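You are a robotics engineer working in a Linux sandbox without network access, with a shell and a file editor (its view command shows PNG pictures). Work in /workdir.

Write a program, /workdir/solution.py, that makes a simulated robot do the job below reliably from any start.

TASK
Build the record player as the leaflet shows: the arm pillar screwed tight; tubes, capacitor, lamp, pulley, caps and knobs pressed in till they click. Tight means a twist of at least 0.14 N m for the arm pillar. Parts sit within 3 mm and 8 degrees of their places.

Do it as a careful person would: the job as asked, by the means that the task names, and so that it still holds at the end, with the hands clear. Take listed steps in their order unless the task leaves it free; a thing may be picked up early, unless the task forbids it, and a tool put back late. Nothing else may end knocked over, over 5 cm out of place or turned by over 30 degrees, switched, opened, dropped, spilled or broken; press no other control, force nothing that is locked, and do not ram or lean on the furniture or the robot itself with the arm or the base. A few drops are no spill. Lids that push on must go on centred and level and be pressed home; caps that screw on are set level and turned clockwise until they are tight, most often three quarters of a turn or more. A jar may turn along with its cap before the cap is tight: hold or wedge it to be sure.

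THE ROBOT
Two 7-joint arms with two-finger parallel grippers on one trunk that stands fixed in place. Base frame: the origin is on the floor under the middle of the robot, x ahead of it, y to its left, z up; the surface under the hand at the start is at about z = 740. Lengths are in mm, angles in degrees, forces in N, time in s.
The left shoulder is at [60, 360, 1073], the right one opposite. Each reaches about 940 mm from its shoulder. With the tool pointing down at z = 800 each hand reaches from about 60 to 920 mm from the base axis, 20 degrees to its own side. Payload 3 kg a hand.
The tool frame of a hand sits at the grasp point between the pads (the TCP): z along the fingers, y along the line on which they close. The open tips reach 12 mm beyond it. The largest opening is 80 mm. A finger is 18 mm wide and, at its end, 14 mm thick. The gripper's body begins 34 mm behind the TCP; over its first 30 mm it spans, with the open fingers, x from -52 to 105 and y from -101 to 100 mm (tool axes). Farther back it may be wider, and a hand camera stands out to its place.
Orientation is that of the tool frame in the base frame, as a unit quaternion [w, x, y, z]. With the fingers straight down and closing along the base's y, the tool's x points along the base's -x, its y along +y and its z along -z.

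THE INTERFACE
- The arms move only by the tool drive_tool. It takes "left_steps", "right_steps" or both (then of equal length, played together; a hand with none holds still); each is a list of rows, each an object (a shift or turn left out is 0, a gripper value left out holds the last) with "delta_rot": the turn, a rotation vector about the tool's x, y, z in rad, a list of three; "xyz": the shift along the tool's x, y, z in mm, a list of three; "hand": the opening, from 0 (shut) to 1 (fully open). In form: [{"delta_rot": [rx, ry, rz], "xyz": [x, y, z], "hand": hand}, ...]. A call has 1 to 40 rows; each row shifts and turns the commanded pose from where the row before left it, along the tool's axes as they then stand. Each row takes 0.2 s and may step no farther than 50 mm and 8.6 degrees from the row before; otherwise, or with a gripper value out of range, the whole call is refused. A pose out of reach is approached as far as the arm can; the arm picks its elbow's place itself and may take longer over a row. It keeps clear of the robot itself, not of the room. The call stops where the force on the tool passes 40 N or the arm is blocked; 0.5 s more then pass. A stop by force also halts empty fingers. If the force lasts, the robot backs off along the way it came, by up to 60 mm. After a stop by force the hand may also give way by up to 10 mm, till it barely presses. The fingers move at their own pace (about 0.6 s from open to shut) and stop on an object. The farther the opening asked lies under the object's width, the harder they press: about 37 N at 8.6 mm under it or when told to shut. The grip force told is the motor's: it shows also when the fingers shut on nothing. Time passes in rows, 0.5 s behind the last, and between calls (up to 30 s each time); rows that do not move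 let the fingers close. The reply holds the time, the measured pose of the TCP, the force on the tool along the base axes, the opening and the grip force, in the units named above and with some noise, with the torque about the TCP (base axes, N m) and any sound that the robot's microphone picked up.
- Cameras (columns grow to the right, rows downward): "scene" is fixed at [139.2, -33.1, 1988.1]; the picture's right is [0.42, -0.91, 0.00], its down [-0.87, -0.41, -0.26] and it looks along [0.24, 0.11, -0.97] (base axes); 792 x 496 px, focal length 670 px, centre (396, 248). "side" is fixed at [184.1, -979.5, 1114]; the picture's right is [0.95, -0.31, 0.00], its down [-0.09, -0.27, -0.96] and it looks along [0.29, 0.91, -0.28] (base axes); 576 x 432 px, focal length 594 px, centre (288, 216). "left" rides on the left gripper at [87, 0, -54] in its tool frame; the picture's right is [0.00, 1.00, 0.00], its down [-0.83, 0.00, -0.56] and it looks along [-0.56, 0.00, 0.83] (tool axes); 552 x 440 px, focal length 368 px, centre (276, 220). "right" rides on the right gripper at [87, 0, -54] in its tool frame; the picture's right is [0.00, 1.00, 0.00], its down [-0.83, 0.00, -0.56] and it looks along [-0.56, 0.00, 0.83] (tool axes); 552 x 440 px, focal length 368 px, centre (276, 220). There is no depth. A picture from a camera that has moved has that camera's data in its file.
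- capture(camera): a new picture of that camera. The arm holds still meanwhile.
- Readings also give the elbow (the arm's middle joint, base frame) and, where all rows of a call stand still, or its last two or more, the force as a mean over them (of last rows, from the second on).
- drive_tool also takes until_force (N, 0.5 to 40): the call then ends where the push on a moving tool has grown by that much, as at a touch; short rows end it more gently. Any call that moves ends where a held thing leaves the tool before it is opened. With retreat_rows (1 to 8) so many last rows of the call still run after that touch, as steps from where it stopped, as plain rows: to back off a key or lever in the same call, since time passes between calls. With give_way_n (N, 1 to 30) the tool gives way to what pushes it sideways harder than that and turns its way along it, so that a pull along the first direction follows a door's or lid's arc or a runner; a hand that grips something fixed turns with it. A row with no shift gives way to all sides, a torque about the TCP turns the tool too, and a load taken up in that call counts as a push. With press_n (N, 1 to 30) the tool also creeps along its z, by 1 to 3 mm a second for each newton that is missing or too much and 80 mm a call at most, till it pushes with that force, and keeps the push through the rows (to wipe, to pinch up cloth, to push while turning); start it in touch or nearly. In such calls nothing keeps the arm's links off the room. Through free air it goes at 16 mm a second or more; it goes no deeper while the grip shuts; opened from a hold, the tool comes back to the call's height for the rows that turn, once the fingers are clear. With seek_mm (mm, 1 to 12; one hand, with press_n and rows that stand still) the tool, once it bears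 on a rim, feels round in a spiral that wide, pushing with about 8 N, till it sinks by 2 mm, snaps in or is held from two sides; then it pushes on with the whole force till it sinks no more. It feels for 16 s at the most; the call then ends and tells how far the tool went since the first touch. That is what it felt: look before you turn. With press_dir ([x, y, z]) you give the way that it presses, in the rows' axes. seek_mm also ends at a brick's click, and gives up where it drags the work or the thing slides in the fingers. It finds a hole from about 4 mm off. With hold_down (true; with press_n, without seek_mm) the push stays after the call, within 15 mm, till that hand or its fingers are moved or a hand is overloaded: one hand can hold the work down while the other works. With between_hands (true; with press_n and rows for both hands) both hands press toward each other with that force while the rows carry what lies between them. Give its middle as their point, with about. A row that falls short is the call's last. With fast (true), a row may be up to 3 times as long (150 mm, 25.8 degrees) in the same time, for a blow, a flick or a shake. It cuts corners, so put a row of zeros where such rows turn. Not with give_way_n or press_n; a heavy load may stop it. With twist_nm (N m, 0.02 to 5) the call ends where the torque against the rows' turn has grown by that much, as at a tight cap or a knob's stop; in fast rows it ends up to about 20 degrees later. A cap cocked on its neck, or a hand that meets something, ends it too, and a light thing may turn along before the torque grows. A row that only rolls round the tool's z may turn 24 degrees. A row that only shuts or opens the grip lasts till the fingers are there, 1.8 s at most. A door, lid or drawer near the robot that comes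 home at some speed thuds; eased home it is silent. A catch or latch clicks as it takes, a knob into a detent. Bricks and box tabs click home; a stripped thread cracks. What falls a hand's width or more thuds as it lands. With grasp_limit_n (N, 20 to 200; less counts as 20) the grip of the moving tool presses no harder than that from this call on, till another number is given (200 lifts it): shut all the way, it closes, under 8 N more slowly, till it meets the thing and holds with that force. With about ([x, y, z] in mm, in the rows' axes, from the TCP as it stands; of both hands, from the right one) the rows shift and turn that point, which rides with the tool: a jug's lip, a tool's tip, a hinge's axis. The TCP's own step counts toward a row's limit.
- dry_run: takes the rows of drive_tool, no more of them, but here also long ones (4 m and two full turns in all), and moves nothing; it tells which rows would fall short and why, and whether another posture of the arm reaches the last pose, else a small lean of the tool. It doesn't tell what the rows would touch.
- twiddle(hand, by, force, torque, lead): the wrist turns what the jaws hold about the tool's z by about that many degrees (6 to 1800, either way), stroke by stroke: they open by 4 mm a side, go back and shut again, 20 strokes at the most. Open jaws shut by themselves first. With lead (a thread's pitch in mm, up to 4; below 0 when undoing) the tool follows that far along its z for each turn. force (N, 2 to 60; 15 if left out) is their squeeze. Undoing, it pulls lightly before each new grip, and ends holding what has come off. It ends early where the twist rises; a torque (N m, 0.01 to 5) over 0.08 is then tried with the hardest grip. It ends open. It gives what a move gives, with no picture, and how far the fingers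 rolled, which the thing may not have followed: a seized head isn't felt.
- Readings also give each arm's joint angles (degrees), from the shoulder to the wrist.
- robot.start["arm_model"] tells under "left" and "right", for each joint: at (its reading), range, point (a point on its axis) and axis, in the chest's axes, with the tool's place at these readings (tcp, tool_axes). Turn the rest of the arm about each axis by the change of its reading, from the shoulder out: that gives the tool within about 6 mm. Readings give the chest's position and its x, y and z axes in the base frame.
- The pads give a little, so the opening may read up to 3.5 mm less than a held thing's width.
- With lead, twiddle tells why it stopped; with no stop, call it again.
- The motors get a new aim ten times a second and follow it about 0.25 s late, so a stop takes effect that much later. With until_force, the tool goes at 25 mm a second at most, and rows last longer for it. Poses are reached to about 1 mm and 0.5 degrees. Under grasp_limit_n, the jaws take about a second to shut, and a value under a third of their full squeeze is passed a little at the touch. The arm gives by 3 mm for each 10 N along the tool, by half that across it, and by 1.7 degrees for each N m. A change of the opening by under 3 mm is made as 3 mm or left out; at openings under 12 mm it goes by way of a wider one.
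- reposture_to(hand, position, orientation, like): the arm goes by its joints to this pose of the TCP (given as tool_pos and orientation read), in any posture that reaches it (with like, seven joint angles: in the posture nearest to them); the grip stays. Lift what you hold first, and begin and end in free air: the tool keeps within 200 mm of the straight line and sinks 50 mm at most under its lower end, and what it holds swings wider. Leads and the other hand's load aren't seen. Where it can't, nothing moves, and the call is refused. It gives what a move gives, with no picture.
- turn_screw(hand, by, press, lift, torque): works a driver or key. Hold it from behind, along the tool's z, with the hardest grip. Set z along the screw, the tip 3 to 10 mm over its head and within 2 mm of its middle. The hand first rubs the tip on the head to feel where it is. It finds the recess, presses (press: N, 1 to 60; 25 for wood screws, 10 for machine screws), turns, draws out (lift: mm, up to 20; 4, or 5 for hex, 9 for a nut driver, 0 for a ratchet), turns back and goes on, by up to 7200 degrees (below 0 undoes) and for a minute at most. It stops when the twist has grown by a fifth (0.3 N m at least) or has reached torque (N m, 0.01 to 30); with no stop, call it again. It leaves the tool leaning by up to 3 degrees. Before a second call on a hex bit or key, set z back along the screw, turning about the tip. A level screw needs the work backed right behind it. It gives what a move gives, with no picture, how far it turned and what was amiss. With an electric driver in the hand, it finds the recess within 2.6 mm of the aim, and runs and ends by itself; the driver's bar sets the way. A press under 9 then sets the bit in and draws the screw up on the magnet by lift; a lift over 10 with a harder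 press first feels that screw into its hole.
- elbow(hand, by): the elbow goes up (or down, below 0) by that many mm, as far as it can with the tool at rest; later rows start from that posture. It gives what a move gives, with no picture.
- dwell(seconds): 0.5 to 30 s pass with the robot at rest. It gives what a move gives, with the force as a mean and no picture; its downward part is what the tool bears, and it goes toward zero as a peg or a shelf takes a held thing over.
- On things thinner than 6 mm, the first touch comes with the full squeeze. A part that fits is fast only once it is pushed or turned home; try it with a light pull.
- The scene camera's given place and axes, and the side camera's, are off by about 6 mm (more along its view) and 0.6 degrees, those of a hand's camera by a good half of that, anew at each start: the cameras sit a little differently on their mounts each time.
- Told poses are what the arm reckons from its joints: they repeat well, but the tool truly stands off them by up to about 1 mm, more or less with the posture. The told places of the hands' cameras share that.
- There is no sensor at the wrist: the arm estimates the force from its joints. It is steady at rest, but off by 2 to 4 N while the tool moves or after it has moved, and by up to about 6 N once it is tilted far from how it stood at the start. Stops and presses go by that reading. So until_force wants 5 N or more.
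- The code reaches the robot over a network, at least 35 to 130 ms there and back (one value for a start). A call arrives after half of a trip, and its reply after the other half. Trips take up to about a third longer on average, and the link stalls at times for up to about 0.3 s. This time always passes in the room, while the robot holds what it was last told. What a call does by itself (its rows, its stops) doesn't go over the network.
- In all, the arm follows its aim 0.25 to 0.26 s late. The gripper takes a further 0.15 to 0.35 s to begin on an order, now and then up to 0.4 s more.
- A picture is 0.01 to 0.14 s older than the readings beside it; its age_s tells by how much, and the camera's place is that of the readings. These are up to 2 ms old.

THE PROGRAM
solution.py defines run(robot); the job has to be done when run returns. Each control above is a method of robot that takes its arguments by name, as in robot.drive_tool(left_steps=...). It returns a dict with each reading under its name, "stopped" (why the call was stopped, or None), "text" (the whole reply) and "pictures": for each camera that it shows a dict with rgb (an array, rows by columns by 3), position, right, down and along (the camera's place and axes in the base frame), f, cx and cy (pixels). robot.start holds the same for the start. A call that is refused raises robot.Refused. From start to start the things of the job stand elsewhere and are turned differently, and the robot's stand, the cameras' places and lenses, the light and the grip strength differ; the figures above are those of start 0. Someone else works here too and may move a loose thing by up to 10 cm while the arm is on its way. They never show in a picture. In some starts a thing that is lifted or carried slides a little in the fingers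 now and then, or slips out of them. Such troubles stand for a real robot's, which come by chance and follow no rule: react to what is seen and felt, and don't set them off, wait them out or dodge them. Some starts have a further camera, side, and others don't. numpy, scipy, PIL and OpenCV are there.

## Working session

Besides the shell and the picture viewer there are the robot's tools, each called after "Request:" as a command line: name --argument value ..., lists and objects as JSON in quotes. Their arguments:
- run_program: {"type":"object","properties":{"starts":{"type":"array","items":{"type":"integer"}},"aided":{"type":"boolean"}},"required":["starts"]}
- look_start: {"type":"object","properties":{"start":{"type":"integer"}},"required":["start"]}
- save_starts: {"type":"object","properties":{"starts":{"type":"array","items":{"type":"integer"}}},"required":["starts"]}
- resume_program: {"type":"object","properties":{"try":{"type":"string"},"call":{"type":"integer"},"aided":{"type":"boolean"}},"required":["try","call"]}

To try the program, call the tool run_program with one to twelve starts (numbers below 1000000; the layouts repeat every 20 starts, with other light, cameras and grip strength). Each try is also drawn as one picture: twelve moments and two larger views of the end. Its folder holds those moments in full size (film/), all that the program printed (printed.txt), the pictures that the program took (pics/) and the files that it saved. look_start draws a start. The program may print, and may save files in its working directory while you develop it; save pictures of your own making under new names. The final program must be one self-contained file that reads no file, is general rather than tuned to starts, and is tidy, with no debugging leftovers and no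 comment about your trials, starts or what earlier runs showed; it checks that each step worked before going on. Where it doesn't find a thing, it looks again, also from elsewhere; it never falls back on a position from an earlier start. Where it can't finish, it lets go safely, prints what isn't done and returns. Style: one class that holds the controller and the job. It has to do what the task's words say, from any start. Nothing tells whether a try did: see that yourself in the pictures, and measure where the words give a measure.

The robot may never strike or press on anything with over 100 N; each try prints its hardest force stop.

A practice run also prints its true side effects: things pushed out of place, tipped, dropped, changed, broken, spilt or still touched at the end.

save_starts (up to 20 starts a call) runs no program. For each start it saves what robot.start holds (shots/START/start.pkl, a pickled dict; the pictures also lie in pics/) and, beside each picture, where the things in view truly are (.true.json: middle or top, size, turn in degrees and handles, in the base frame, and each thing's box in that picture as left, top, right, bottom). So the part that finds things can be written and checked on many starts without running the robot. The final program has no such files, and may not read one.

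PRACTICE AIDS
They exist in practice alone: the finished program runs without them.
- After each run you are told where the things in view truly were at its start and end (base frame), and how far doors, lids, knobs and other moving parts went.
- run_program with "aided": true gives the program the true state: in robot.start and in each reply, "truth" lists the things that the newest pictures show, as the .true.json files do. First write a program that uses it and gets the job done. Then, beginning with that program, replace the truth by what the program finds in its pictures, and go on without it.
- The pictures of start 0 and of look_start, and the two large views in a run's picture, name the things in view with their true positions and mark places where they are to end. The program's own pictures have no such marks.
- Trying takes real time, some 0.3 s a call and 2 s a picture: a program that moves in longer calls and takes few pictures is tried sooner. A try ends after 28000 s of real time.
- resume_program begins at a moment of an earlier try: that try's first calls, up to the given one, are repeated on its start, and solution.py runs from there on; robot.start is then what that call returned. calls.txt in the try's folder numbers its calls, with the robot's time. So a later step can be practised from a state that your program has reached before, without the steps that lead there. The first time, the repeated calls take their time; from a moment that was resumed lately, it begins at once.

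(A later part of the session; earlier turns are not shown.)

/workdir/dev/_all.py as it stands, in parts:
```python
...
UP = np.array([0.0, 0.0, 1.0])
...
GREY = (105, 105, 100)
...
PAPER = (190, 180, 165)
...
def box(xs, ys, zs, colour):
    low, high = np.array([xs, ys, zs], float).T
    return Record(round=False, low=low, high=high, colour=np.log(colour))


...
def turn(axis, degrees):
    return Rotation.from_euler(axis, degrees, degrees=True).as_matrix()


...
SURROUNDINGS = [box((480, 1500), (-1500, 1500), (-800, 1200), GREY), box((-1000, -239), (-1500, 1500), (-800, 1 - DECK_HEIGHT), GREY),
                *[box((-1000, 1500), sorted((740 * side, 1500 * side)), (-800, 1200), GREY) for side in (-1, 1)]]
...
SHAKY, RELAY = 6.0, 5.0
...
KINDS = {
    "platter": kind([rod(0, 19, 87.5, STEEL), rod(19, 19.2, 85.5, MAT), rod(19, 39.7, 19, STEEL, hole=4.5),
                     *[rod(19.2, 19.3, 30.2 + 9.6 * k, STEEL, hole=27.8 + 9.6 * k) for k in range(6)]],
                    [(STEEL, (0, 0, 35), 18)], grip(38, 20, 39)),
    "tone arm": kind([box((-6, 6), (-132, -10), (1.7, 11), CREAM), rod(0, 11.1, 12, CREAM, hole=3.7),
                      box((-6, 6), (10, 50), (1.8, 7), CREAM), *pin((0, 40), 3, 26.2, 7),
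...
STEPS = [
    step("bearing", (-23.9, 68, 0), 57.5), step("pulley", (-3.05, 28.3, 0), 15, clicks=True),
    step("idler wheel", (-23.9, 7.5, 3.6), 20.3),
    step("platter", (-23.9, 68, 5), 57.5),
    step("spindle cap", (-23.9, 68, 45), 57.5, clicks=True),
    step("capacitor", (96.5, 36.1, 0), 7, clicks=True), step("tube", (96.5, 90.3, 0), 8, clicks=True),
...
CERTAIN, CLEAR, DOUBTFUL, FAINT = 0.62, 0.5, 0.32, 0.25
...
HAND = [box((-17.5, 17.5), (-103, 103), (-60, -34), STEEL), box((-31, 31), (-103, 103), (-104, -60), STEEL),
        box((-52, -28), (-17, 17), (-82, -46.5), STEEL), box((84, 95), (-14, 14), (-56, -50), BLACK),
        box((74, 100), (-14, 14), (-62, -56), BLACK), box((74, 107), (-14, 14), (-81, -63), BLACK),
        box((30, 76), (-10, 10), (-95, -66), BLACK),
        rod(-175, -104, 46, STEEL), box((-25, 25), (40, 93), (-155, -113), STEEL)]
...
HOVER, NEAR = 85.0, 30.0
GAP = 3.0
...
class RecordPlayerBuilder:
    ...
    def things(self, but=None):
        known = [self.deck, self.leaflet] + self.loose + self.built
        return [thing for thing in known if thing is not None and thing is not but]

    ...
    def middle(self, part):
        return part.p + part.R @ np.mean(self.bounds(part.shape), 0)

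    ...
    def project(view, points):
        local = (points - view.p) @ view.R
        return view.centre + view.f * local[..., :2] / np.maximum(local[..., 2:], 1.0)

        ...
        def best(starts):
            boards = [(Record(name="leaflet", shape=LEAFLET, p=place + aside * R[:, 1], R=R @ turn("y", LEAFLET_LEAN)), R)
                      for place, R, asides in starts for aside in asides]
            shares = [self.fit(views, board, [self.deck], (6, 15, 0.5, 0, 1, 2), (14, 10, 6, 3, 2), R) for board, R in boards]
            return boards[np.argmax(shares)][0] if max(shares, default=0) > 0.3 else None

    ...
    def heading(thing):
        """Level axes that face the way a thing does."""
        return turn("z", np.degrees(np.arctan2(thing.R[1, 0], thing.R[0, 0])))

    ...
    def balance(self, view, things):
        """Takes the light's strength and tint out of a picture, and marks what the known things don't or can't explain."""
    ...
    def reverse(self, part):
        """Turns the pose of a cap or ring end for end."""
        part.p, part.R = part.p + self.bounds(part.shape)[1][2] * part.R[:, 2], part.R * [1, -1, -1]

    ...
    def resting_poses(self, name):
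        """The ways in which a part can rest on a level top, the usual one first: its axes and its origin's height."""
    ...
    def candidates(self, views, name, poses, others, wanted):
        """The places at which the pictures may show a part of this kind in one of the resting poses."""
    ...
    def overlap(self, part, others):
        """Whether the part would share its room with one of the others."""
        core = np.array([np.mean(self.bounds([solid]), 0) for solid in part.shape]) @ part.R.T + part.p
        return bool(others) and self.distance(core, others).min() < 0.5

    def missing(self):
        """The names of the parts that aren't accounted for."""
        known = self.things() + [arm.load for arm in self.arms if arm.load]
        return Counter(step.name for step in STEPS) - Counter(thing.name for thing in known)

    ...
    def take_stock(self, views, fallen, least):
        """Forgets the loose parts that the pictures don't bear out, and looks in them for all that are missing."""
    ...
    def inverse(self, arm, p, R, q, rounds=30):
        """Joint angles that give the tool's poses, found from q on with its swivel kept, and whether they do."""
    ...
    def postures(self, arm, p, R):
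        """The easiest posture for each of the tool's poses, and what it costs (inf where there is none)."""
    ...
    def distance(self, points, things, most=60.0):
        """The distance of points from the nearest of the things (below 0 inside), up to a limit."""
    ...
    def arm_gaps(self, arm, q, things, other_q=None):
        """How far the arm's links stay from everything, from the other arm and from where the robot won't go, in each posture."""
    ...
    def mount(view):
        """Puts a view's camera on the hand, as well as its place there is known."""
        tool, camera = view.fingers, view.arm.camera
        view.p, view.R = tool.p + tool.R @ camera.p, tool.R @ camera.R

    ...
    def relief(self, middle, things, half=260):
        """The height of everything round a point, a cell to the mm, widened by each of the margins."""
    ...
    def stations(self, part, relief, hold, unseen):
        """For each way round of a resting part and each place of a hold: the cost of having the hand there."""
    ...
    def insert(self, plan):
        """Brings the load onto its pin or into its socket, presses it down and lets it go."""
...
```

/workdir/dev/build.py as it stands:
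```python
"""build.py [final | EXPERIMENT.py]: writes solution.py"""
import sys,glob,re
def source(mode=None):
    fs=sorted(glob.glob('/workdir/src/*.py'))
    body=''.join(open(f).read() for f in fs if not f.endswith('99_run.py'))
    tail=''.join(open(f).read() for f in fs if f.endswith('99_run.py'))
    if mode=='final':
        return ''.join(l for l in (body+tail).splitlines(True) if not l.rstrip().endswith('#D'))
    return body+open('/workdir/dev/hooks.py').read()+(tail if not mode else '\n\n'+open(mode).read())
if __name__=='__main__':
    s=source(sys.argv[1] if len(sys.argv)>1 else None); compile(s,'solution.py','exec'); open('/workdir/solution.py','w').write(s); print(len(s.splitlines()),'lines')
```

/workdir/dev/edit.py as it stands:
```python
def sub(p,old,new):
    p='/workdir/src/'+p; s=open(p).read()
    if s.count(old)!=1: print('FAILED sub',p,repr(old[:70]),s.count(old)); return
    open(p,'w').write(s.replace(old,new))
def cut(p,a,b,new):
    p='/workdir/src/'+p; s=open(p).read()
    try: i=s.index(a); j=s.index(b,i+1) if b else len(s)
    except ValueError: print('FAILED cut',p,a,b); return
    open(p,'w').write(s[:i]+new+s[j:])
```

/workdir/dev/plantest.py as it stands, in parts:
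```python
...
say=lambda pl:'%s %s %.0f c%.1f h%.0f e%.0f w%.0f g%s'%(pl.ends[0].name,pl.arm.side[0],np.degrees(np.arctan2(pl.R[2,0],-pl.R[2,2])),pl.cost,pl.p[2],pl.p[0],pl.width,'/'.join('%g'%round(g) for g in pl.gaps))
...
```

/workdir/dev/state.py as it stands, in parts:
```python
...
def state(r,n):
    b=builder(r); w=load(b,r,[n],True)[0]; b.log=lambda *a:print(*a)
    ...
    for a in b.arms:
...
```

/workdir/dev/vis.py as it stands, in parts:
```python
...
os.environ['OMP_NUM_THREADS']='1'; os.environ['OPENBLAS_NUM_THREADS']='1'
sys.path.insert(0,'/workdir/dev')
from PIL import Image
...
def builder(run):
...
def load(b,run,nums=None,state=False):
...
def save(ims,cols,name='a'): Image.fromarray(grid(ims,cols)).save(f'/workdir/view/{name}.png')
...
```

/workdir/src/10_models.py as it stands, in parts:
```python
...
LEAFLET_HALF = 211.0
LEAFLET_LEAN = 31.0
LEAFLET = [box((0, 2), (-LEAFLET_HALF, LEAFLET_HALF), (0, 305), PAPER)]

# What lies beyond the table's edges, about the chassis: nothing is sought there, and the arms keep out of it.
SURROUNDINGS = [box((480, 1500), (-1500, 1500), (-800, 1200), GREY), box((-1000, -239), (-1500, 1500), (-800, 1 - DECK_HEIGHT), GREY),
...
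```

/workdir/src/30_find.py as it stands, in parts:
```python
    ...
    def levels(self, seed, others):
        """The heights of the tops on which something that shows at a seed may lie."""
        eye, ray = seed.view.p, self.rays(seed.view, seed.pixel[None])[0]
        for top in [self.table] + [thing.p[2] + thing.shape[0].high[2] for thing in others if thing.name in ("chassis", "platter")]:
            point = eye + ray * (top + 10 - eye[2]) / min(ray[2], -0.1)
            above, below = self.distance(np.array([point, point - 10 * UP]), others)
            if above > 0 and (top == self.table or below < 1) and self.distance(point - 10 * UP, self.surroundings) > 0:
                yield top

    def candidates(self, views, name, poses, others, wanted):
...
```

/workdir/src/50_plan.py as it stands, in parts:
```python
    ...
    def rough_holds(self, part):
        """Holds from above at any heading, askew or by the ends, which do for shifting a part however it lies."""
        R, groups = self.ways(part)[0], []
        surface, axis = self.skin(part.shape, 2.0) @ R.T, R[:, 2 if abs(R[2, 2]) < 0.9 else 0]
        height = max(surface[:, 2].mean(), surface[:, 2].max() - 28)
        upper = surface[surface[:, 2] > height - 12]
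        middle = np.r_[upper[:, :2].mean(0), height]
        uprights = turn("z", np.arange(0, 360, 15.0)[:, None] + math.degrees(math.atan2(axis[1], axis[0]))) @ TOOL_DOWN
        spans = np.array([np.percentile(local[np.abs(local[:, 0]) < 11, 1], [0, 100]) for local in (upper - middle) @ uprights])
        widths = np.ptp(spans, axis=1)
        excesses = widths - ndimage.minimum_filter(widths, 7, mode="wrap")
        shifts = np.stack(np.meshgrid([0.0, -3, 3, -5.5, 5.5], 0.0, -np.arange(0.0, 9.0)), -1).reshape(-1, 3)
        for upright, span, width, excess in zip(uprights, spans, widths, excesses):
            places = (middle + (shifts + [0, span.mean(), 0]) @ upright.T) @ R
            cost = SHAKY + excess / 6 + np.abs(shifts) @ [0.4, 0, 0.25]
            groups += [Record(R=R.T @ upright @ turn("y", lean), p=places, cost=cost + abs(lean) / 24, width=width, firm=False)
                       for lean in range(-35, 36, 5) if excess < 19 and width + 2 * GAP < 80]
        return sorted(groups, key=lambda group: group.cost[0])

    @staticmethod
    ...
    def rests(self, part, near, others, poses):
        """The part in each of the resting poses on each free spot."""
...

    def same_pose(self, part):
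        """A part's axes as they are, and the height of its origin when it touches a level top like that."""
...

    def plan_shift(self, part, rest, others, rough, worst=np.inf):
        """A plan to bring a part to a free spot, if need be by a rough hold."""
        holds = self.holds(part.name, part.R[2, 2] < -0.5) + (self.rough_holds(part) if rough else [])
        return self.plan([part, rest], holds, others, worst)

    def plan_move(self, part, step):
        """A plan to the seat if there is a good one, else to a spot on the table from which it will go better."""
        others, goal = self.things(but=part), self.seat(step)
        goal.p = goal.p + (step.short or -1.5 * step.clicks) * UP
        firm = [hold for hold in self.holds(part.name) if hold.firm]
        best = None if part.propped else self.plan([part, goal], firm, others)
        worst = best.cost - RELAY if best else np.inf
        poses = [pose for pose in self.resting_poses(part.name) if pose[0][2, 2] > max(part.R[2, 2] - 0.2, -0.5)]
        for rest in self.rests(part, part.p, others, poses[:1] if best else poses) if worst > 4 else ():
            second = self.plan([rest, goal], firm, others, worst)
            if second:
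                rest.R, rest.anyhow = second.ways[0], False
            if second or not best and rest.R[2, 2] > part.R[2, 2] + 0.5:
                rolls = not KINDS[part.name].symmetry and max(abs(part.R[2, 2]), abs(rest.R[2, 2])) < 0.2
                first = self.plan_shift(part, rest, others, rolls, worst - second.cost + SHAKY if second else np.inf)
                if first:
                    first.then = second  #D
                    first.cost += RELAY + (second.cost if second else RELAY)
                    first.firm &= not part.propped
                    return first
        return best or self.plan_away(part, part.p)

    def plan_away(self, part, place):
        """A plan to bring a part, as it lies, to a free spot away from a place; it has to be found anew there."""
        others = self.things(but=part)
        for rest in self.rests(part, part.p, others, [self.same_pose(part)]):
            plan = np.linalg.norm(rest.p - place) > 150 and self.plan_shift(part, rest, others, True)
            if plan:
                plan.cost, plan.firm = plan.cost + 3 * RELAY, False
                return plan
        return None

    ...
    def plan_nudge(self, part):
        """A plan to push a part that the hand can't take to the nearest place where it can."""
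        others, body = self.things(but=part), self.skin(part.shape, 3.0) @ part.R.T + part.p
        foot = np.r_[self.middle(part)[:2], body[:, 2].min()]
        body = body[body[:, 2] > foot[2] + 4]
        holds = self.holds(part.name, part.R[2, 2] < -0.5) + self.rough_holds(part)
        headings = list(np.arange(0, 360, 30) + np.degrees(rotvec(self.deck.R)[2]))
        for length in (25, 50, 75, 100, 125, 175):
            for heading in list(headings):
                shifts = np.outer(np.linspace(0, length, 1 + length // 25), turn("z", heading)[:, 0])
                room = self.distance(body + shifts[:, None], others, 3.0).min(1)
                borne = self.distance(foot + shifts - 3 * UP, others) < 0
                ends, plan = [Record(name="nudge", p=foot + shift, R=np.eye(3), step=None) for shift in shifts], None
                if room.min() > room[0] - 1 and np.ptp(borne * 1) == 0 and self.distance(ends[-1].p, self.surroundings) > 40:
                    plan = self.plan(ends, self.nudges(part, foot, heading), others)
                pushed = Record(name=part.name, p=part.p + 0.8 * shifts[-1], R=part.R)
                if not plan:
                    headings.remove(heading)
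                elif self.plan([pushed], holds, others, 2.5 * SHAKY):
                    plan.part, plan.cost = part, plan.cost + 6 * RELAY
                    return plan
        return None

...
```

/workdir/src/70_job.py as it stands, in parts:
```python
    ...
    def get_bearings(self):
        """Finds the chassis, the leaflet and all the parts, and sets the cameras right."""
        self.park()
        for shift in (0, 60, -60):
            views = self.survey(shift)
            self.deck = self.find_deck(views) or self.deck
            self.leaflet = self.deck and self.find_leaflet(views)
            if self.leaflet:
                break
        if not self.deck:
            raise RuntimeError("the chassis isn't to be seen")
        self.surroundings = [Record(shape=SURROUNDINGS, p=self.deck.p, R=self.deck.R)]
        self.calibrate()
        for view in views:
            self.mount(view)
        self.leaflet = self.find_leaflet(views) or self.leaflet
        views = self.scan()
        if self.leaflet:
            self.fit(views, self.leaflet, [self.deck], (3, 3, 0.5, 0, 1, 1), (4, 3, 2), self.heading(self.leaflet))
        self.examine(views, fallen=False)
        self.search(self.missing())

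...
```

View /workdir/view/a.png

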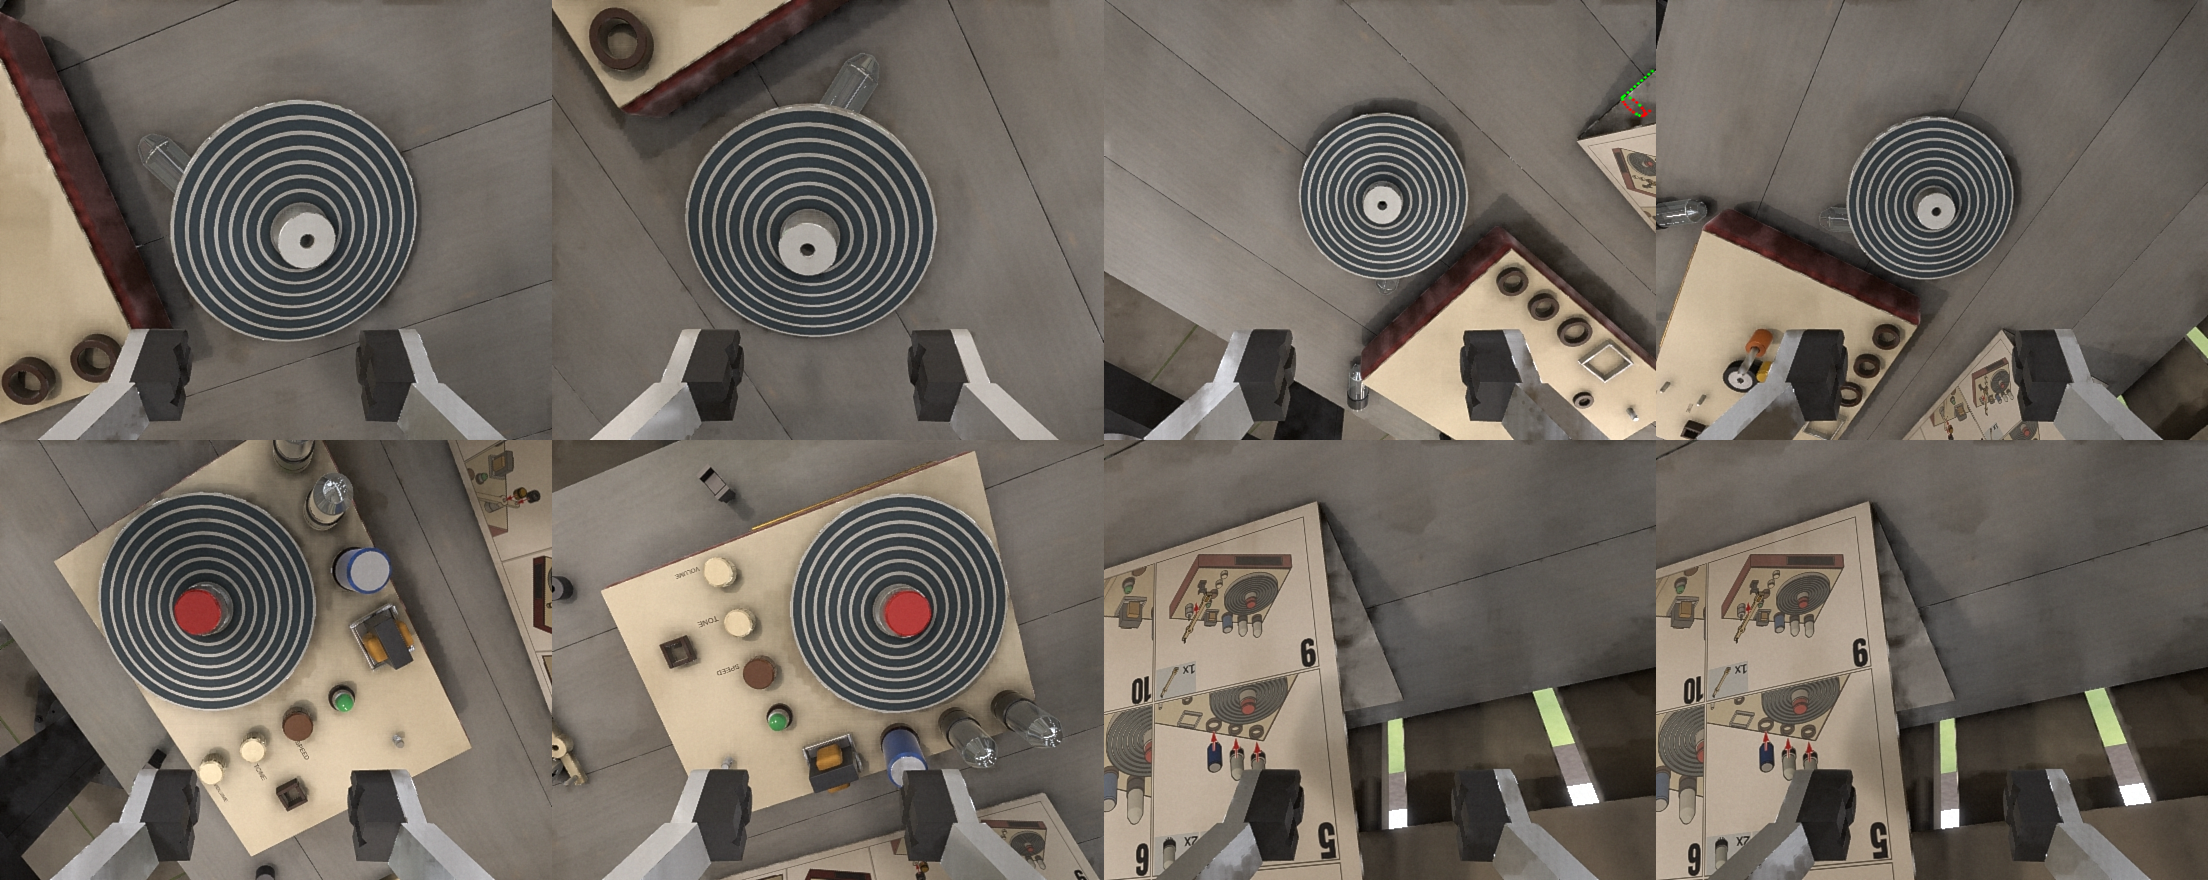

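```bash
cd /workdir; cp -r src dev/src_v4; cat dev/plantest.py; cat > dev/t.py <<'EOF'
from state import *
r='runs/027_start224'
b,w=state(r,95)
W=load(b,r,[205,206,93,94])
H=b.heading(b.leaflet)
ims=[]
for w in W:
    im=cv2.resize(w.rgb.astype('u1'),None,fx=1.6,fy=1.6)
    for s in (-1,1):
        P=b.leaflet.p+np.array([[0,211*s,0],[157,211*s,0],[157,211*s,261],[0,211*s,0]])@H.T
        for a,c in zip(P,P[1:]):
            L=np.linspace(a,c,30); ok=((L-w.p)@w.R)[:,2]>20
            for px in b.project(w,L[ok]): cv2.circle(im,tuple((px*1.6).astype(int)),1,(0,255,0),-1)
    ims.append(im)
save(ims,2)
EOF
python dev/t.py
```

```text
from vis import *
def world(s):
    r=(glob.glob(f'runs/009_start{s}')+glob.glob(f'runs/010_start{s}'))[0]; b,W=prepared(r); b.loose=pickle.load(open(r+'/loose.pkl','rb'))
    for p in b.loose: p.shape,p.propped=KINDS[p.name].shape,False
    b.surroundings=[Record(shape=SURROUNDINGS,p=b.deck.p,R=b.deck.R)]; b.log=lambda *a:None
    for a in b.arms: a.q=a.rest
    return b
say=lambda pl:'%s %s %.0f c%.1f h%.0f e%.0f w%.0f g%s'%(pl.ends[0].name,pl.arm.side[0],np.degrees(np.arctan2(pl.R[2,0],-pl.R[2,2])),pl.cost,pl.p[2],pl.p[0],pl.width,'/'.join('%g'%round(g) for g in pl.gaps))
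def upto(b,name):
    for st in STEPS:
        if st.name==name: return st
        b.forget([p for p in b.loose if p.name==st.name][0]); b.built.append(b.seat(st))
def play(b,st,out):
    for k in range(5):
        try: pl=b.choose(st)
        except Trouble as e: out.append('NONE '+str(e)); b.built.append(b.seat(st)); return
        b.forget(pl.ends[0])
        if pl.ends[-1].step:
            if pl.cost>6 and st.name!='lamp' : out.append(say(pl))
            b.built.append(b.seat(st)); return
        out.append('RELAY '+say(pl)); r=pl.ends[-1]; b.loose.append(Record(propped=False,name=r.name,shape=r.shape,p=r.p,R=pl.ways[-1]))
    out.append('LOOP '+st.name)
if __name__=='__main__':
  for s in sys.argv[1:]:
    s,*only=s.split(':'); b=world(s); out=[]; t0=time.time()
    for st in [upto(b,only[0])] if only else STEPS: play(b,st,out)
    print(s,round(time.time()-t0),'s:','; '.join(out),flush=True)
```

View /workdir/view/a.png

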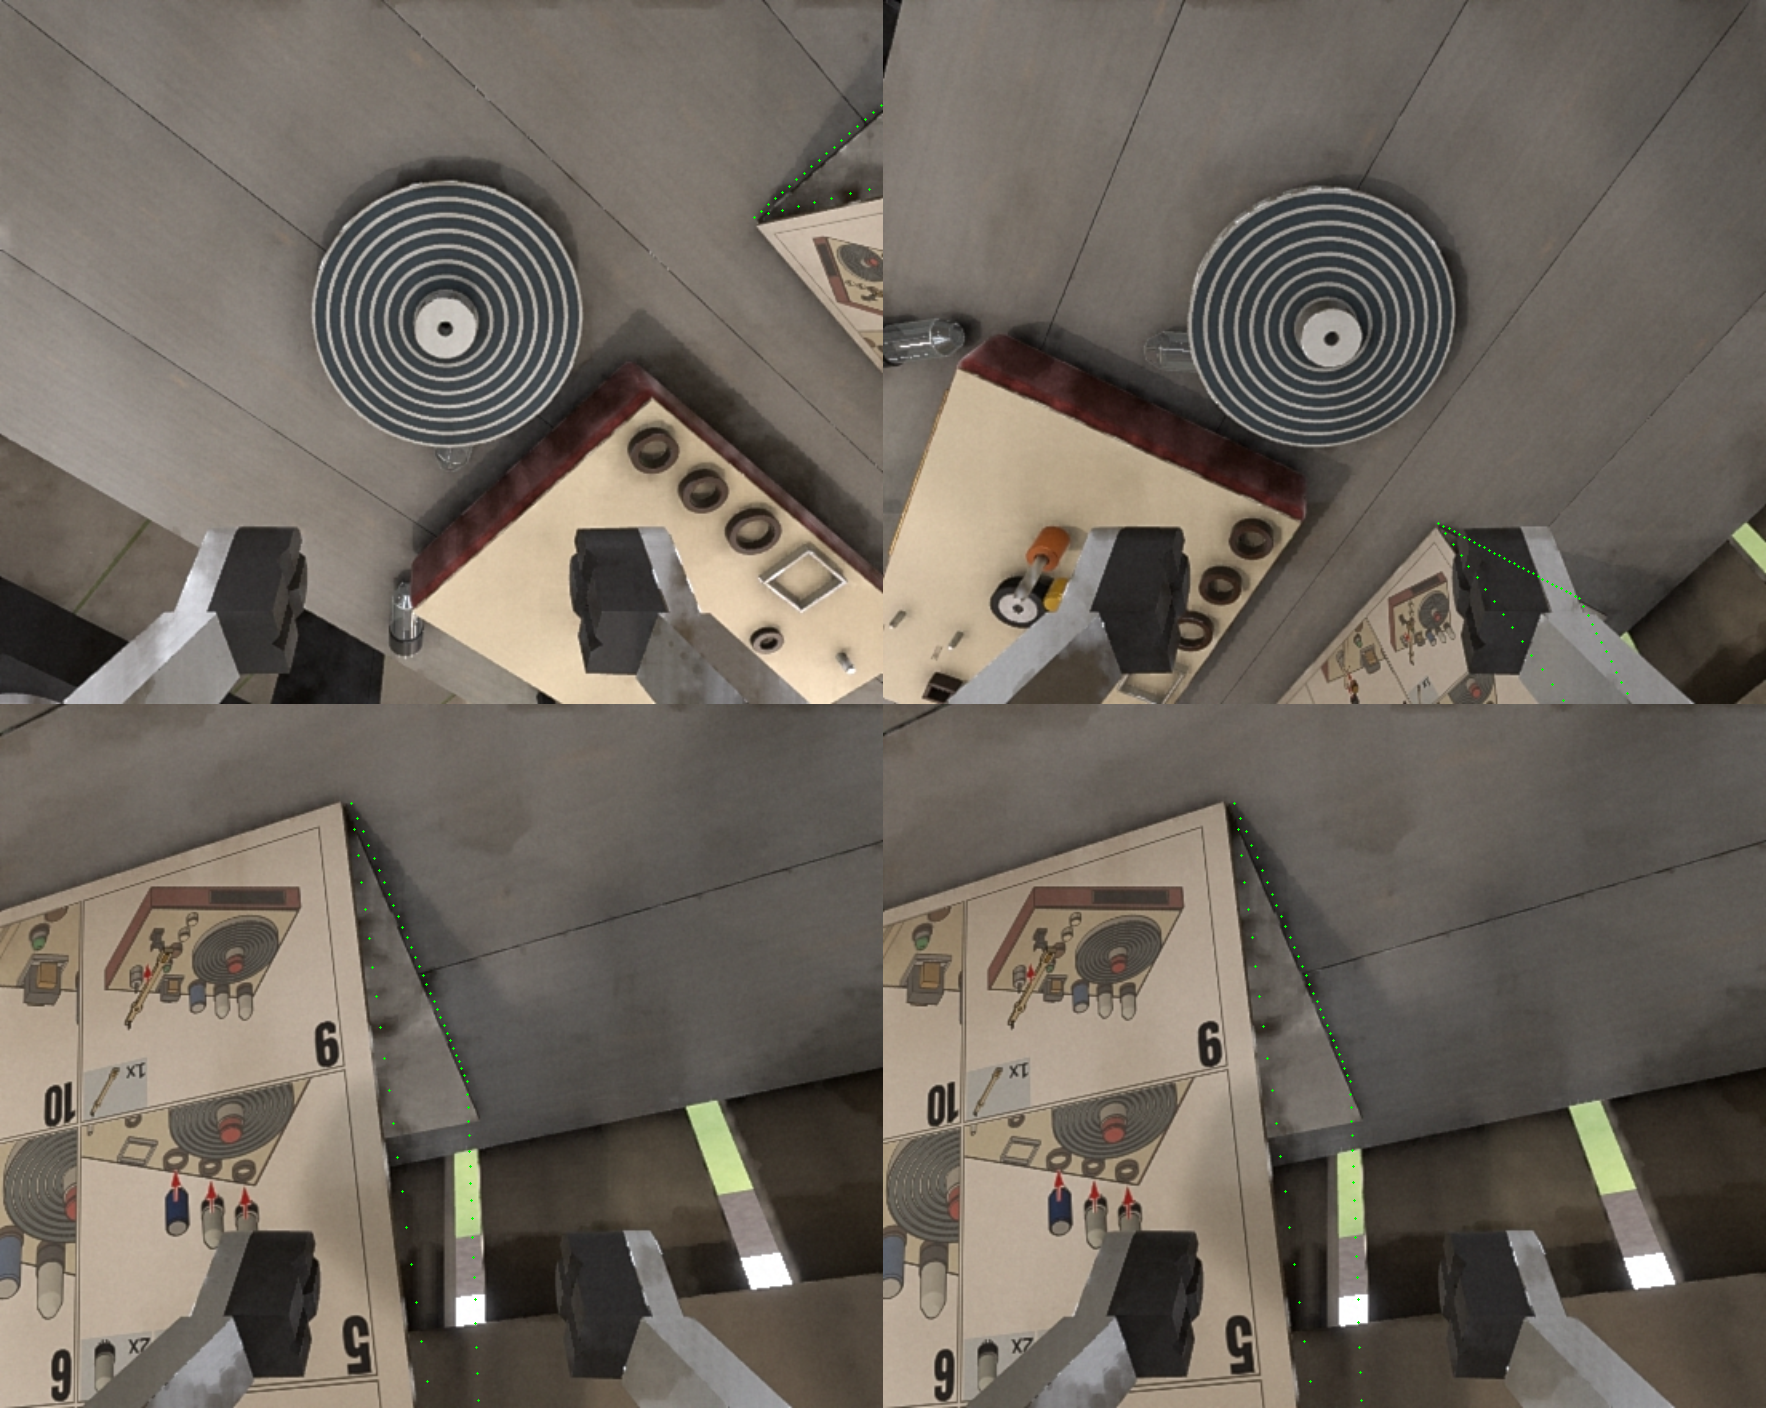

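```bash
cd /workdir; cat > dev/t2.py <<'EOF'
import sys; sys.path.insert(0,'/workdir/dev')
from edit import *
sub('10_models.py','''LEAFLET = [box((0, 2), (-LEAFLET_HALF, LEAFLET_HALF), (0, 305), PAPER)]
''','''LEAFLET = [box((0, 2), (-LEAFLET_HALF, LEAFLET_HALF), (0, 305), PAPER)]
LEAFLET_FOOT = [box((4, 185), (-LEAFLET_HALF - 3, LEAFLET_HALF + 3), (-20, 3), GREY)]
''')
sub('70_job.py','''(4, 3, 2), self.heading(self.leaflet))
        self.examine''','''(4, 3, 2), self.heading(self.leaflet))
            self.surroundings.append(Record(shape=LEAFLET_FOOT, p=self.leaflet.p, R=self.heading(self.leaflet)))
        self.examine''')
sub('30_find.py','''        for top in [self.table] + [thing.p[2] + thing.shape[0].high[2] for thing in others if thing.name in ("chassis", "platter")]:
            point = eye + ray * (top + 10 - eye[2]) / min(ray[2], -0.1)
            above, below = self.distance(np.array([point, point - 10 * UP]), others)
            if above > 0 and (top == self.table or below < 1) and self.distance(point - 10 * UP, self.surroundings) > 0:
                yield top
''','''        for base in [None] + [thing for thing in others if thing.name in ("chassis", "platter")]:
            top = base.p[2] + base.shape[0].high[2] if base else self.table
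            foot = eye + ray * (top + 10 - eye[2]) / min(ray[2], -0.1) - 10 * UP
            borne = self.distance(foot, [base]) < 1 if base else self.distance(foot, self.surroundings) > 0
            if borne and self.distance(foot + 10 * UP, others) > 0:
                yield top
''')
EOF
python dev/t2.py; grep -n "surroundings" src/*.py | cut -c1-210
```

```text
src/12_robot.py:69:        self.surroundings, self.loose, self.built, self.ghosts = [], [], [], []
src/30_find.py:78:        seen, (expected, index) = np.log(view.rgb + 8), self.expect(view, things + self.surroundings)
src/30_find.py:131:            votes *= self.distance(points, others + self.surroundings) > 0
src/30_find.py:184:        _, colour, index = self.cast(view, grid, [part] + others + [view.fingers] + self.surroundings)
src/30_find.py:272:            borne = self.distance(foot, [base]) < 1 if base else self.distance(foot, self.surroundings) > 0
src/40_arms.py:118:        links = np.minimum(self.distance(middles[:, :-1], things + self.surroundings, 160.0), middles[:, :-1, 2] - self.table)
src/40_arms.py:139:        hand = self.hand_gaps(arm, *self.forward(arm, q)[:2], self.things() + self.surroundings + self.columns, 60.0)
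src/40_arms.py:320:        room = self.distance(middles * [1, 1, 0] + self.table * UP, self.surroundings + list(filter(None, [self.leaflet])), 200.0)
src/45_look.py:96:        self.surroundings = [Record(shape=SURROUNDINGS, p=self.deck.p, R=self.deck.R)]
src/50_plan.py:262:                if room.min() > room[0] - 1 and np.ptp(borne * 1) == 0 and self.distance(ends[-1].p, self.surroundings) > 40:
src/70_job.py:15:        self.surroundings = [Record(shape=SURROUNDINGS, p=self.deck.p, R=self.deck.R)]
src/70_job.py:23:            self.surroundings.append(Record(shape=LEAFLET_FOOT, p=self.leaflet.p, R=self.heading(self.leaflet)))
```

```bash
cd /workdir; cat > dev/t2.py <<'EOF'
import sys; sys.path.insert(0,'/workdir/dev')
from edit import *
sub('50_plan.py','''                if room.min() > room[0] - 1 and np.ptp(borne * 1) == 0 and self.distance(ends[-1].p, self.surroundings) > 40:
''','''                inland = self.distance(foot + shifts, self.surroundings, 40.0)
                if room.min() > room[0] - 1 and np.ptp(borne * 1) == 0 and inland.min() > inland[0] - 1:
''')
EOF
python dev/t2.py
cat > dev/fartest.py <<'EOF'
from state import *
from plantest import say
import cProfile,pstats
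b,w=state('runs/027_start229',180); b.log=lambda *a:None
for a in b.arms: a.q=a.rest
part=[p for p in b.loose if p.name=='arm pillar'][0]
b.reverse(part); part.R=turn('z',180)@turn('z',math.degrees(math.atan2(-part.R[1,2],-part.R[0,2])))@turn('z',180)@turn('y',90) if 0 else part.R
print(part.p,part.R[:,2],b.middle(part))
st=[s for s in STEPS if s.name=='arm pillar'][0]
t0=time.time()
pr=cProfile.Profile(); pr.enable()
pl=b.plan_move(part,st)
pr.disable(); print(pl and say(pl),time.time()-t0)
pstats.Stats(pr).sort_stats('cumtime').print_stats(22)
EOF
timeout 540 python dev/fartest.py | cut -c1-150
```

```text
[ 900.92 -481.95  753.16] [ 0.93  0.38 -0.  ] [ 928.7  -470.62  753.16]
arm pillar r -120 c18.5 h26 e-3 w32 g8/8 32.526307344436646
         18647588 function calls in 32.526 seconds

   Ordered by: cumulative time
   List reduced from 273 to 22 due to restriction <22>

   ncalls  tottime  percall  cumtime  percall filename:lineno(function)
        1    0.001    0.001   32.526   32.526 /workdir/dev/_all.py:1565(plan_move)
        3    0.021    0.007   30.135   10.045 /workdir/dev/_all.py:1485(plan)
        1    0.000    0.000   23.720   23.720 /workdir/dev/_all.py:1560(plan_shift)
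      496    0.086    0.000   19.515    0.039 /workdir/dev/_all.py:1504(best_postures)
     1984    1.611    0.001   14.359    0.007 /workdir/dev/_all.py:898(inverse)
      992    0.068    0.000   11.329    0.011 /workdir/dev/_all.py:913(postures)
      603    0.156    0.000    9.735    0.016 /workdir/dev/_all.py:1470(stations)
     5306    2.136    0.000    9.321    0.002 /workdir/dev/_all.py:1456(crowding)
    40370    5.463    0.000    6.971    0.000 /workdir/dev/_all.py:1445(headroom)
    46624    3.052    0.000    6.832    0.000 /workdir/dev/_all.py:886(forward)
     4117    2.168    0.001    5.550    0.001 /workdir/dev/_all.py:942(distance)
     1984    0.093    0.000    4.351    0.002 /workdir/dev/_all.py:989(arm_gaps)
    41664    0.841    0.000    2.964    0.000 /workdir/dev/_all.py:85(rotvec)
   569538    2.585    0.000    2.585    0.000 {method 'reduce' of 'numpy.ufunc' objects}
        2    0.158    0.079    2.371    1.185 /workdir/dev/_all.py:1368(holds)
   326368    1.390    0.000    1.390    0.000 /workdir/dev/_all.py:81(spin)
    69747    0.034    0.000    0.860    0.000 {method 'min' of 'numpy.ndarray' objects}
```

```bash
cd /workdir; cat > dev/fartest.py <<'EOF'
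from state import *
from plantest import say
b,w=state('runs/027_start229',180); b.log=lambda *a:None
for a in b.arms: a.q=a.rest
part=[p for p in b.loose if p.name=='arm pillar'][0]
st=[s for s in STEPS if s.name=='arm pillar'][0]
for a in sys.argv[1:]:
    x,y,h=map(float,a.split(','))
    part.R=turn('z',h)@turn('y',90); part.p=np.array([x,y,753.2])-18*part.R[:,2]
    t0=time.time(); pl=b.plan_move(part,st); print(a,pl and say(pl),round(time.time()-t0),flush=True)
EOF
(timeout 540 python dev/fartest.py 941,-467,22 > /tmp/a.txt 2>&1 &) ; timeout 540 python dev/fartest.py 900,-467,90 ; sleep 5; cat /tmp/a.txt
```

```text
900,-467,90 arm pillar r 6 c18.0 h30 e-3 w60 g8/8 27
```

```bash
cd /workdir; pkill -f fartest; cat > dev/t2.py <<'EOF'
import sys; sys.path.insert(0,'/workdir/dev')
from edit import *
sub('50_plan.py','''        for upright, span, width, excess in zip(uprights, spans, widths, excesses):
            places = (middle + (shifts + [0, span.mean(), 0]) @ upright.T) @ R
            cost = SHAKY + excess / 6 + np.abs(shifts) @ [0.4, 0, 0.25]
            groups += [Record(R=R.T @ upright @ turn("y", lean), p=places, cost=cost + abs(lean) / 24, width=width, firm=False)
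                       for lean in range(-35, 36, 5) if excess < 19 and width + 2 * GAP < 80]
        return sorted(groups, key=lambda group: group.cost[0])
''','''        body, upper = Record(shape=HAND[:2], p=np.zeros(3), R=np.eye(3)), upper[::1 + len(upper) // 300]
        for k, lean in product(np.flatnonzero((excesses < 19) & (widths + 2 * GAP < 80)), range(-60, 61, 5)):
            places, tool = middle + (shifts + [0, spans[k].mean(), 0]) @ uprights[k].T, uprights[k] @ turn("y", lean)
            cost = SHAKY + excesses[k] / 6 + abs(lean) / 24 + np.abs(shifts) @ [0.4, 0, 0.25]
            good = self.distance((upper - places[:, None]) @ tool, [body], 5.0).min(1) > 2
            if good.any():
                groups.append(Record(R=R.T @ tool, p=places[good] @ R, cost=cost[good], width=widths[k], firm=False))
        return sorted(groups, key=lambda group: group.cost.min())

    def shifting_holds(self, part, rough=True):
        """The holds that may do for shifting a part as it lies."""
        holds = self.holds(part.name) if part.R[2, 2] > -0.5 else []
        return holds + (self.holds(part.name, True) if part.R[2, 2] < 0.5 else []) + (self.rough_holds(part) if rough else [])
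''')
cut('50_plan.py','    def plan_shift(','    def plan_move(','')
sub('50_plan.py','''        worst = best.cost - RELAY if best else np.inf
''','''        if not best and not self.plan([part], self.shifting_holds(part), others):
            return None
        worst = best.cost - RELAY if best else np.inf
''')
sub('50_plan.py','''first = self.plan_shift(part, rest, others, rolls, worst - second.cost + SHAKY if second else np.inf)''',
'''first = self.plan([part, rest], self.shifting_holds(part, rolls), others, worst - second.cost + SHAKY if second else np.inf)''')
sub('50_plan.py','''        others = self.things(but=part)
        for rest in self.rests(part, part.p, others, [self.same_pose(part)]):
            plan = np.linalg.norm(rest.p - place) > 150 and self.plan_shift(part, rest, others, True)
''','''        others, holds = self.things(but=part), self.shifting_holds(part)
        for rest in self.rests(part, part.p, others, [self.same_pose(part)]):
            plan = np.linalg.norm(rest.p - place) > 150 and self.plan([part, rest], holds, others)
''')
sub('50_plan.py','''        body = body[body[:, 2] > foot[2] + 4]
        holds = self.holds(part.name, part.R[2, 2] < -0.5) + self.rough_holds(part)
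''','''        body, holds = body[body[:, 2] > foot[2] + 4], self.shifting_holds(part)
''')
EOF
python dev/t2.py; grep -n "plan_shift" src/*.py dev/*test.py
(timeout 500 python dev/fartest.py 941,-467,22 990,-467,22 990,-467,100 > /tmp/a.txt 2>&1 &) ; timeout 500 python dev/fartest.py 900,-467,90 954,-505,225 954,-505,45 960,-500,135 700,-350,0; sleep 5; cat /tmp/a.txt
```

```text
900,-467,90 arm pillar r 6 c18.0 h30 e-3 w60 g8/8 40
954,-505,225 None 21
954,-505,45 None 21
960,-500,135 None 21
700,-350,0 arm pillar r -55 c3.5 h28 e-5 w27 g4/8 3
941,-467,22 None 26
990,-467,22 None 25
990,-467,100 None 21
```

```bash
cd /workdir; cat > dev/t.py <<'EOF'
from state import *
from plantest import say
b,w=state('runs/027_start229',180); b.log=lambda *a:None
for a in b.arms: a.q=a.rest
part=[p for p in b.loose if p.name=='arm pillar'][0]
print([(p.name,p.p) for p in b.loose], b.leaflet.p, b.deck.p)
x,y,h=941,-467,22
part.R=turn('z',h)@turn('y',90); part.p=np.array([x,y,753.2])-18*part.R[:,2]
others=b.things(but=part); rel=b.relief(part.p,others+b.columns); arm=b.arms[1]
for hold in sorted(b.holds(part.name,True),key=lambda h:np.degrees(np.arctan2(h.R[2,0],-h.R[2,2]))):
    c=b.stations(part,rel,hold,0); 
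    if not np.isfinite(c).any(): continue
    ways=b.ways(part)[[0,7]]; k=np.argmin(hold.cost+c.min(0)); p=part.p+ways@hold.p[k]; R=ways@hold.R
    q,s=b.postures(arm,p,R); ab,ok=b.inverse(arm,p+HOVER*UP,R,q,10)
    print(round(np.degrees(np.arctan2(hold.R[2,0],-hold.R[2,2]))),hold.p[k],c[[0,7],k],R[0,:,2],s,ok,b.arm_gaps(arm,q,others),np.degrees(q[:,3]),np.degrees(q[:,5]))
EOF
python dev/t.py
```

```text
[('pivot cap', array([ 500.59, -173.86,  739.86])), ('counterweight', array([ 628.96, -270.17,  739.86])), ('arm rest', array([ 459.51, -351.02,  739.86])), ('tone arm', array([ 839.1 , -296.33,  739.86])), ('arm pillar', array([ 956.48, -459.29,  753.16]))] [977.63  61.53 739.92] [674.69 -50.28 801.86]
-125 [-7.   0.  24.5] [0.9 inf] [ 0.53  0.21 -0.82] [inf inf] [False False] [60. 60.] [38.63 31.55] [ 30.53 -33.  ]
-120 [-5.   0.  24.5] [ 0. inf] [ 0.46  0.19 -0.87] [inf inf] [False False] [60. 60.] [24.44 51.34] [ 40.76 -33.  ]
-115 [-5.   0.  24.5] [ 0. inf] [ 0.39  0.16 -0.91] [inf inf] [False False] [60.   59.61] [23.28 41.45] [ 46.1  102.24]
-110 [-2.5  0.  24.5] [ 0. inf] [ 0.32  0.13 -0.94] [inf inf] [False False] [60.   36.32] [22.32 18.83] [ 51.22 110.09]
-105 [-2.5  0.  24.5] [ 0. inf] [ 0.24  0.1  -0.97] [inf inf] [False False] [60.  24.8] [21.32 40.46] [ 56.58 120.3 ]
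-100 [-2.5  0.  27. ] [ 0. inf] [ 0.16  0.07 -0.98] [inf inf] [False False] [60.   32.92] [20.29 39.18] [ 61.95 125.53]
-95 [-2.5  0.  27. ] [ 0. inf] [ 0.08  0.03 -1.  ] [inf inf] [False False] [60. 60.] [19.42 28.92] [ 67.24 120.82]
95 [ 2.5  0.  27. ] [inf  0.] [0.08 0.03 1.  ] [inf inf] [False False] [60. 60.] [28.92 19.42] [120.97  67.24]
100 [ 2.5  0.  27. ] [inf  0.] [0.16 0.07 0.98] [inf inf] [False False] [32.95 60.  ] [39.17 20.29] [125.52  61.94]
105 [ 2.5  0.  24.5] [inf  0.] [0.24 0.1  0.97] [inf inf] [False False] [24.84 60.  ] [40.46 21.32] [120.3   56.54]
110 [ 2.5  0.  24.5] [inf  0.] [0.32 0.13 0.94] [inf inf] [False False] [42.16 60.  ] [30.5  22.32] [115.24  51.13]
115 [ 5.   0.  24.5] [inf  0.] [0.39 0.16 0.91] [inf inf] [False False] [60. 60.] [35.19 23.28] [104.1   45.96]
120 [ 5.   0.  24.5] [inf  0.] [0.46 0.19 0.87] [inf inf] [False False] [60. 60.] [28.92 24.44] [97.2  40.61]
125 [ 5.   0.  24.5] [inf  0.] [0.53 0.21 0.82] [inf inf] [False False] [60. 60.] [47.41 39.62] [79.67 29.01]
130 [ 5.   0.  24.5] [inf  0.] [0.6  0.24 0.77] [inf inf] [False False] [60.   59.91] [15.79 36.86] [92.57 25.69]
135 [ 5.   0.  24.5] [inf  0.] [0.66 0.26 0.71] [inf inf] [False False] [60.   40.92] [23.1  46.15] [81.26 17.75]
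140 [ 5.   0.  24.5] [inf 0.3] [0.71 0.29 0.64] [inf inf] [False False] [60.   32.59] [28.92 22.3 ] [73.72 24.96]
145 [ 8.5  0.  24.5] [inf 0.9] [0.76 0.31 0.57] [inf inf] [False False] [44.88 46.27] [33.45 24.42] [68.76 21.49]
```

```bash
cd /workdir; sed -i 's/range(-60, 61, 5)):/range(-50, 51, 5)):/' src/50_plan.py; ls runs | tr '\n' ' '; cat > dev/confuse.py <<'EOF'
from vis import *
for r in sys.argv[1:]:
    t0=time.time(); r='runs/'+r; b=builder(r); b.log=lambda *a:None
    ns=[int(os.path.basename(f).split('_')[1]) for f in sorted(glob.glob(r+'/shot_*scan_get_bearings*'))]
    first=int(os.path.basename(sorted(glob.glob(r+'/shot_*recheck*'))[0]).split('_')[1])
    load(b,r,[first],True); old=b.loose; b.loose=[]; W=load(b,r,ns)
    # cameras as calibrated
    for n in (ns[0],ns[-1]):
        d=pickle.load(open(glob.glob(r+'/shot_%03d_*'%n)[0],'rb')); b.arms[d['cam']=='right'].camera=Record(**d['camera'])
    for w in W: b.mount(w)
    b.surroundings=[Record(shape=SURROUNDINGS,p=b.deck.p,R=b.deck.R),Record(shape=LEAFLET_FOOT,p=b.leaflet.p,R=b.heading(b.leaflet))]
    b.take_stock(W,False,FAINT); good=list(b.loose); out=[]
    for p in good:
        e=min([np.linalg.norm(o.p-p.p) for o in old if o.name==p.name]+[999])
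        if e>2 or p.sure<.5: out.append('%s e%.1f %.2f'%(p.name,e,p.sure))
    miss=list(b.missing()); b.loose=[p for p in good if p.name in('platter','tone arm','transformer')]
    for w in W: b.balance(w,b.things())
    for name in KINDS:
        if name in('platter','tone arm','transformer'): continue
        for c in b.candidates(W,name,b.resting_poses(name)[:1],b.things(),9):
            if c.sure>.38 and not any(p.name==name and np.linalg.norm(b.middle(p)-b.middle(c))<15 for p in good):
                hit=[p for p in good if b.overlap(c,[p])]
                out.append('FALSE %s %.2f on %s (true %.2f)'%(name,c.sure,['%s %.2f'%(p.name,p.sure) for p in hit] or (c.p-b.deck.p).round(),min([p.sure for p in good if p.name==name]+[9])))
    print(r[5:],round(time.time()-t0),miss,'; '.join(out),flush=True)
EOF
(timeout 540 python dev/confuse.py 027_start224 027_start221 027_start226 > /tmp/a.txt 2>&1 &) ; timeout 540 python dev/confuse.py 027_start229 027_start231 027_start234; cat /tmp/a.txt
```

```text
002_start0 003_start0 004_start0 005_start0 006_start0 006_start1 006_start2 006_start3 006_start4 006_start5 006_start6 006_start7 006_start8 006_start9 007_start0 008_start1 008_start10 008_start2 008_start3 008_start4 008_start5 008_start6 008_start7 008_start8 008_start9 009_start0 009_start1 009_start2 009_start3 009_start4 009_start5 009_start6 009_start7 009_start8 009_start9 010_start10 010_start11 010_start12 010_start13 010_start14 010_start15 010_start16 010_start17 010_start18 010_start19 011_start2 012_start2 013_start7 014_start10 014_start7 014_start8 015_start10 016_start10 017_start10 018_start15 018_start16 018_start7 018_start8 019_start8 021_start0 021_start1 021_start2 021_start3 021_start4 021_start5 022_start3 022_start5 022_start6 022_start7 022_start8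 022_start9 024_start10 024_start13 024_start16 024_start17 024_start18 024_start19 025_start101 025_start104 025_start111 025_start112 025_start114 025_start115 026_start200 026_start202 026_start203 026_start205 026_start207 026_start208 027_start221 027_start224 027_start226 027_start229 027_start231 027_start234 027_start229 127 [] FALSE arm pillar 0.40 on ['tube 0.59'] (true 0.53); FALSE speed knob 0.38 on [233. 713. -62.] (true 0.70); FALSE bearing 0.41 on ['pivot cap 0.74'] (true 0.62); FALSE arm rest 0.51 on ['tube 0.59'] (true 0.58); FALSE counterweight 0.39 on ['tube 0.62'] (true 0.66)
027_start231 107 [] FALSE arm pillar 0.52 on ['tube 0.66'] (true 0.53); FALSE bearing 0.38 on ['pivot cap 0.72'] (true 0.71); FALSE arm rest 0.41 on ['tube 0.58'] (true 0.73)
027_start234 99 [] FALSE tube 0.45 on [  26. -218.  -45.] (true 0.65); FALSE arm pillar 0.52 on ['tube 0.65'] (true 0.52); FALSE arm pillar 0.48 on ['tube 0.69'] (true 0.52); FALSE arm rest 0.55 on ['tube 0.65'] (true 0.70); FALSE arm rest 0.44 on [  20. -227.  -62.] (true 0.70)
027_start224 105 [] arm pillar e608.1 0.56; FALSE arm pillar 0.46 on ['tube 0.62'] (true 0.56); FALSE arm pillar 0.39 on ['tube 0.69'] (true 0.56); FALSE arm pillar 0.38 on ['tube 0.69'] (true 0.56); FALSE arm rest 0.51 on ['tube 0.69'] (true 0.51)
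027_start221 115 [] bearing e0.1 0.49; arm pillar e1.5 0.48; FALSE arm pillar 0.47 on [333. 347. -49.] (true 0.48); FALSE arm pillar 0.47 on ['tube 0.66'] (true 0.48); FALSE arm pillar 0.40 on [299. 420. -49.] (true 0.48); FALSE arm rest 0.47 on ['tube 0.66'] (true 0.59)
```

```bash
cd /workdir; cat /tmp/a.txt | tail -1; export ALL=0
nohup python dev/confuse.py 026_start200 026_start202 026_start203 026_start205 026_start207 026_start208 021_start0 021_start1 021_start2 021_start4 > /tmp/c1.txt 2>&1 &
nohup python dev/confuse.py 022_start3 022_start5 022_start6 022_start7 022_start8 022_start9 024_start10 024_start13 024_start16 024_start17 024_start18 024_start19 > /tmp/c2.txt 2>&1 &
sleep 540; cat /tmp/c1.txt /tmp/c2.txt
```

```text
027_start226 127 [] speed knob e0.8 0.45; capacitor e2.0 0.43; counterweight e0.2 0.34; FALSE arm rest 0.40 on [   1. -488.  -62.] (true 0.66); FALSE counterweight 0.40 on ['tube 0.58'] (true 0.34)
Traceback (most recent call last):
  File "/workdir/dev/confuse.py", line 5, in <module>
    first=int(os.path.basename(sorted(glob.glob(r+'/shot_*recheck*'))[0]).split('_')[1])
                               ~~~~~~~~~~~~~~~~~~~~~~~~~~~~~~~~~~~~~~^^^
IndexError: list index out of range
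Traceback (most recent call last):
  File "/workdir/dev/confuse.py", line 5, in <module>
    first=int(os.path.basename(sorted(glob.glob(r+'/shot_*recheck*'))[0]).split('_')[1])
                               ~~~~~~~~~~~~~~~~~~~~~~~~~~~~~~~~~~~~~~^^^
IndexError: list index out of range
```

```bash
sleep 560; cat /tmp/c1.txt /tmp/c2.txt | wc -l
```

```text
10
```

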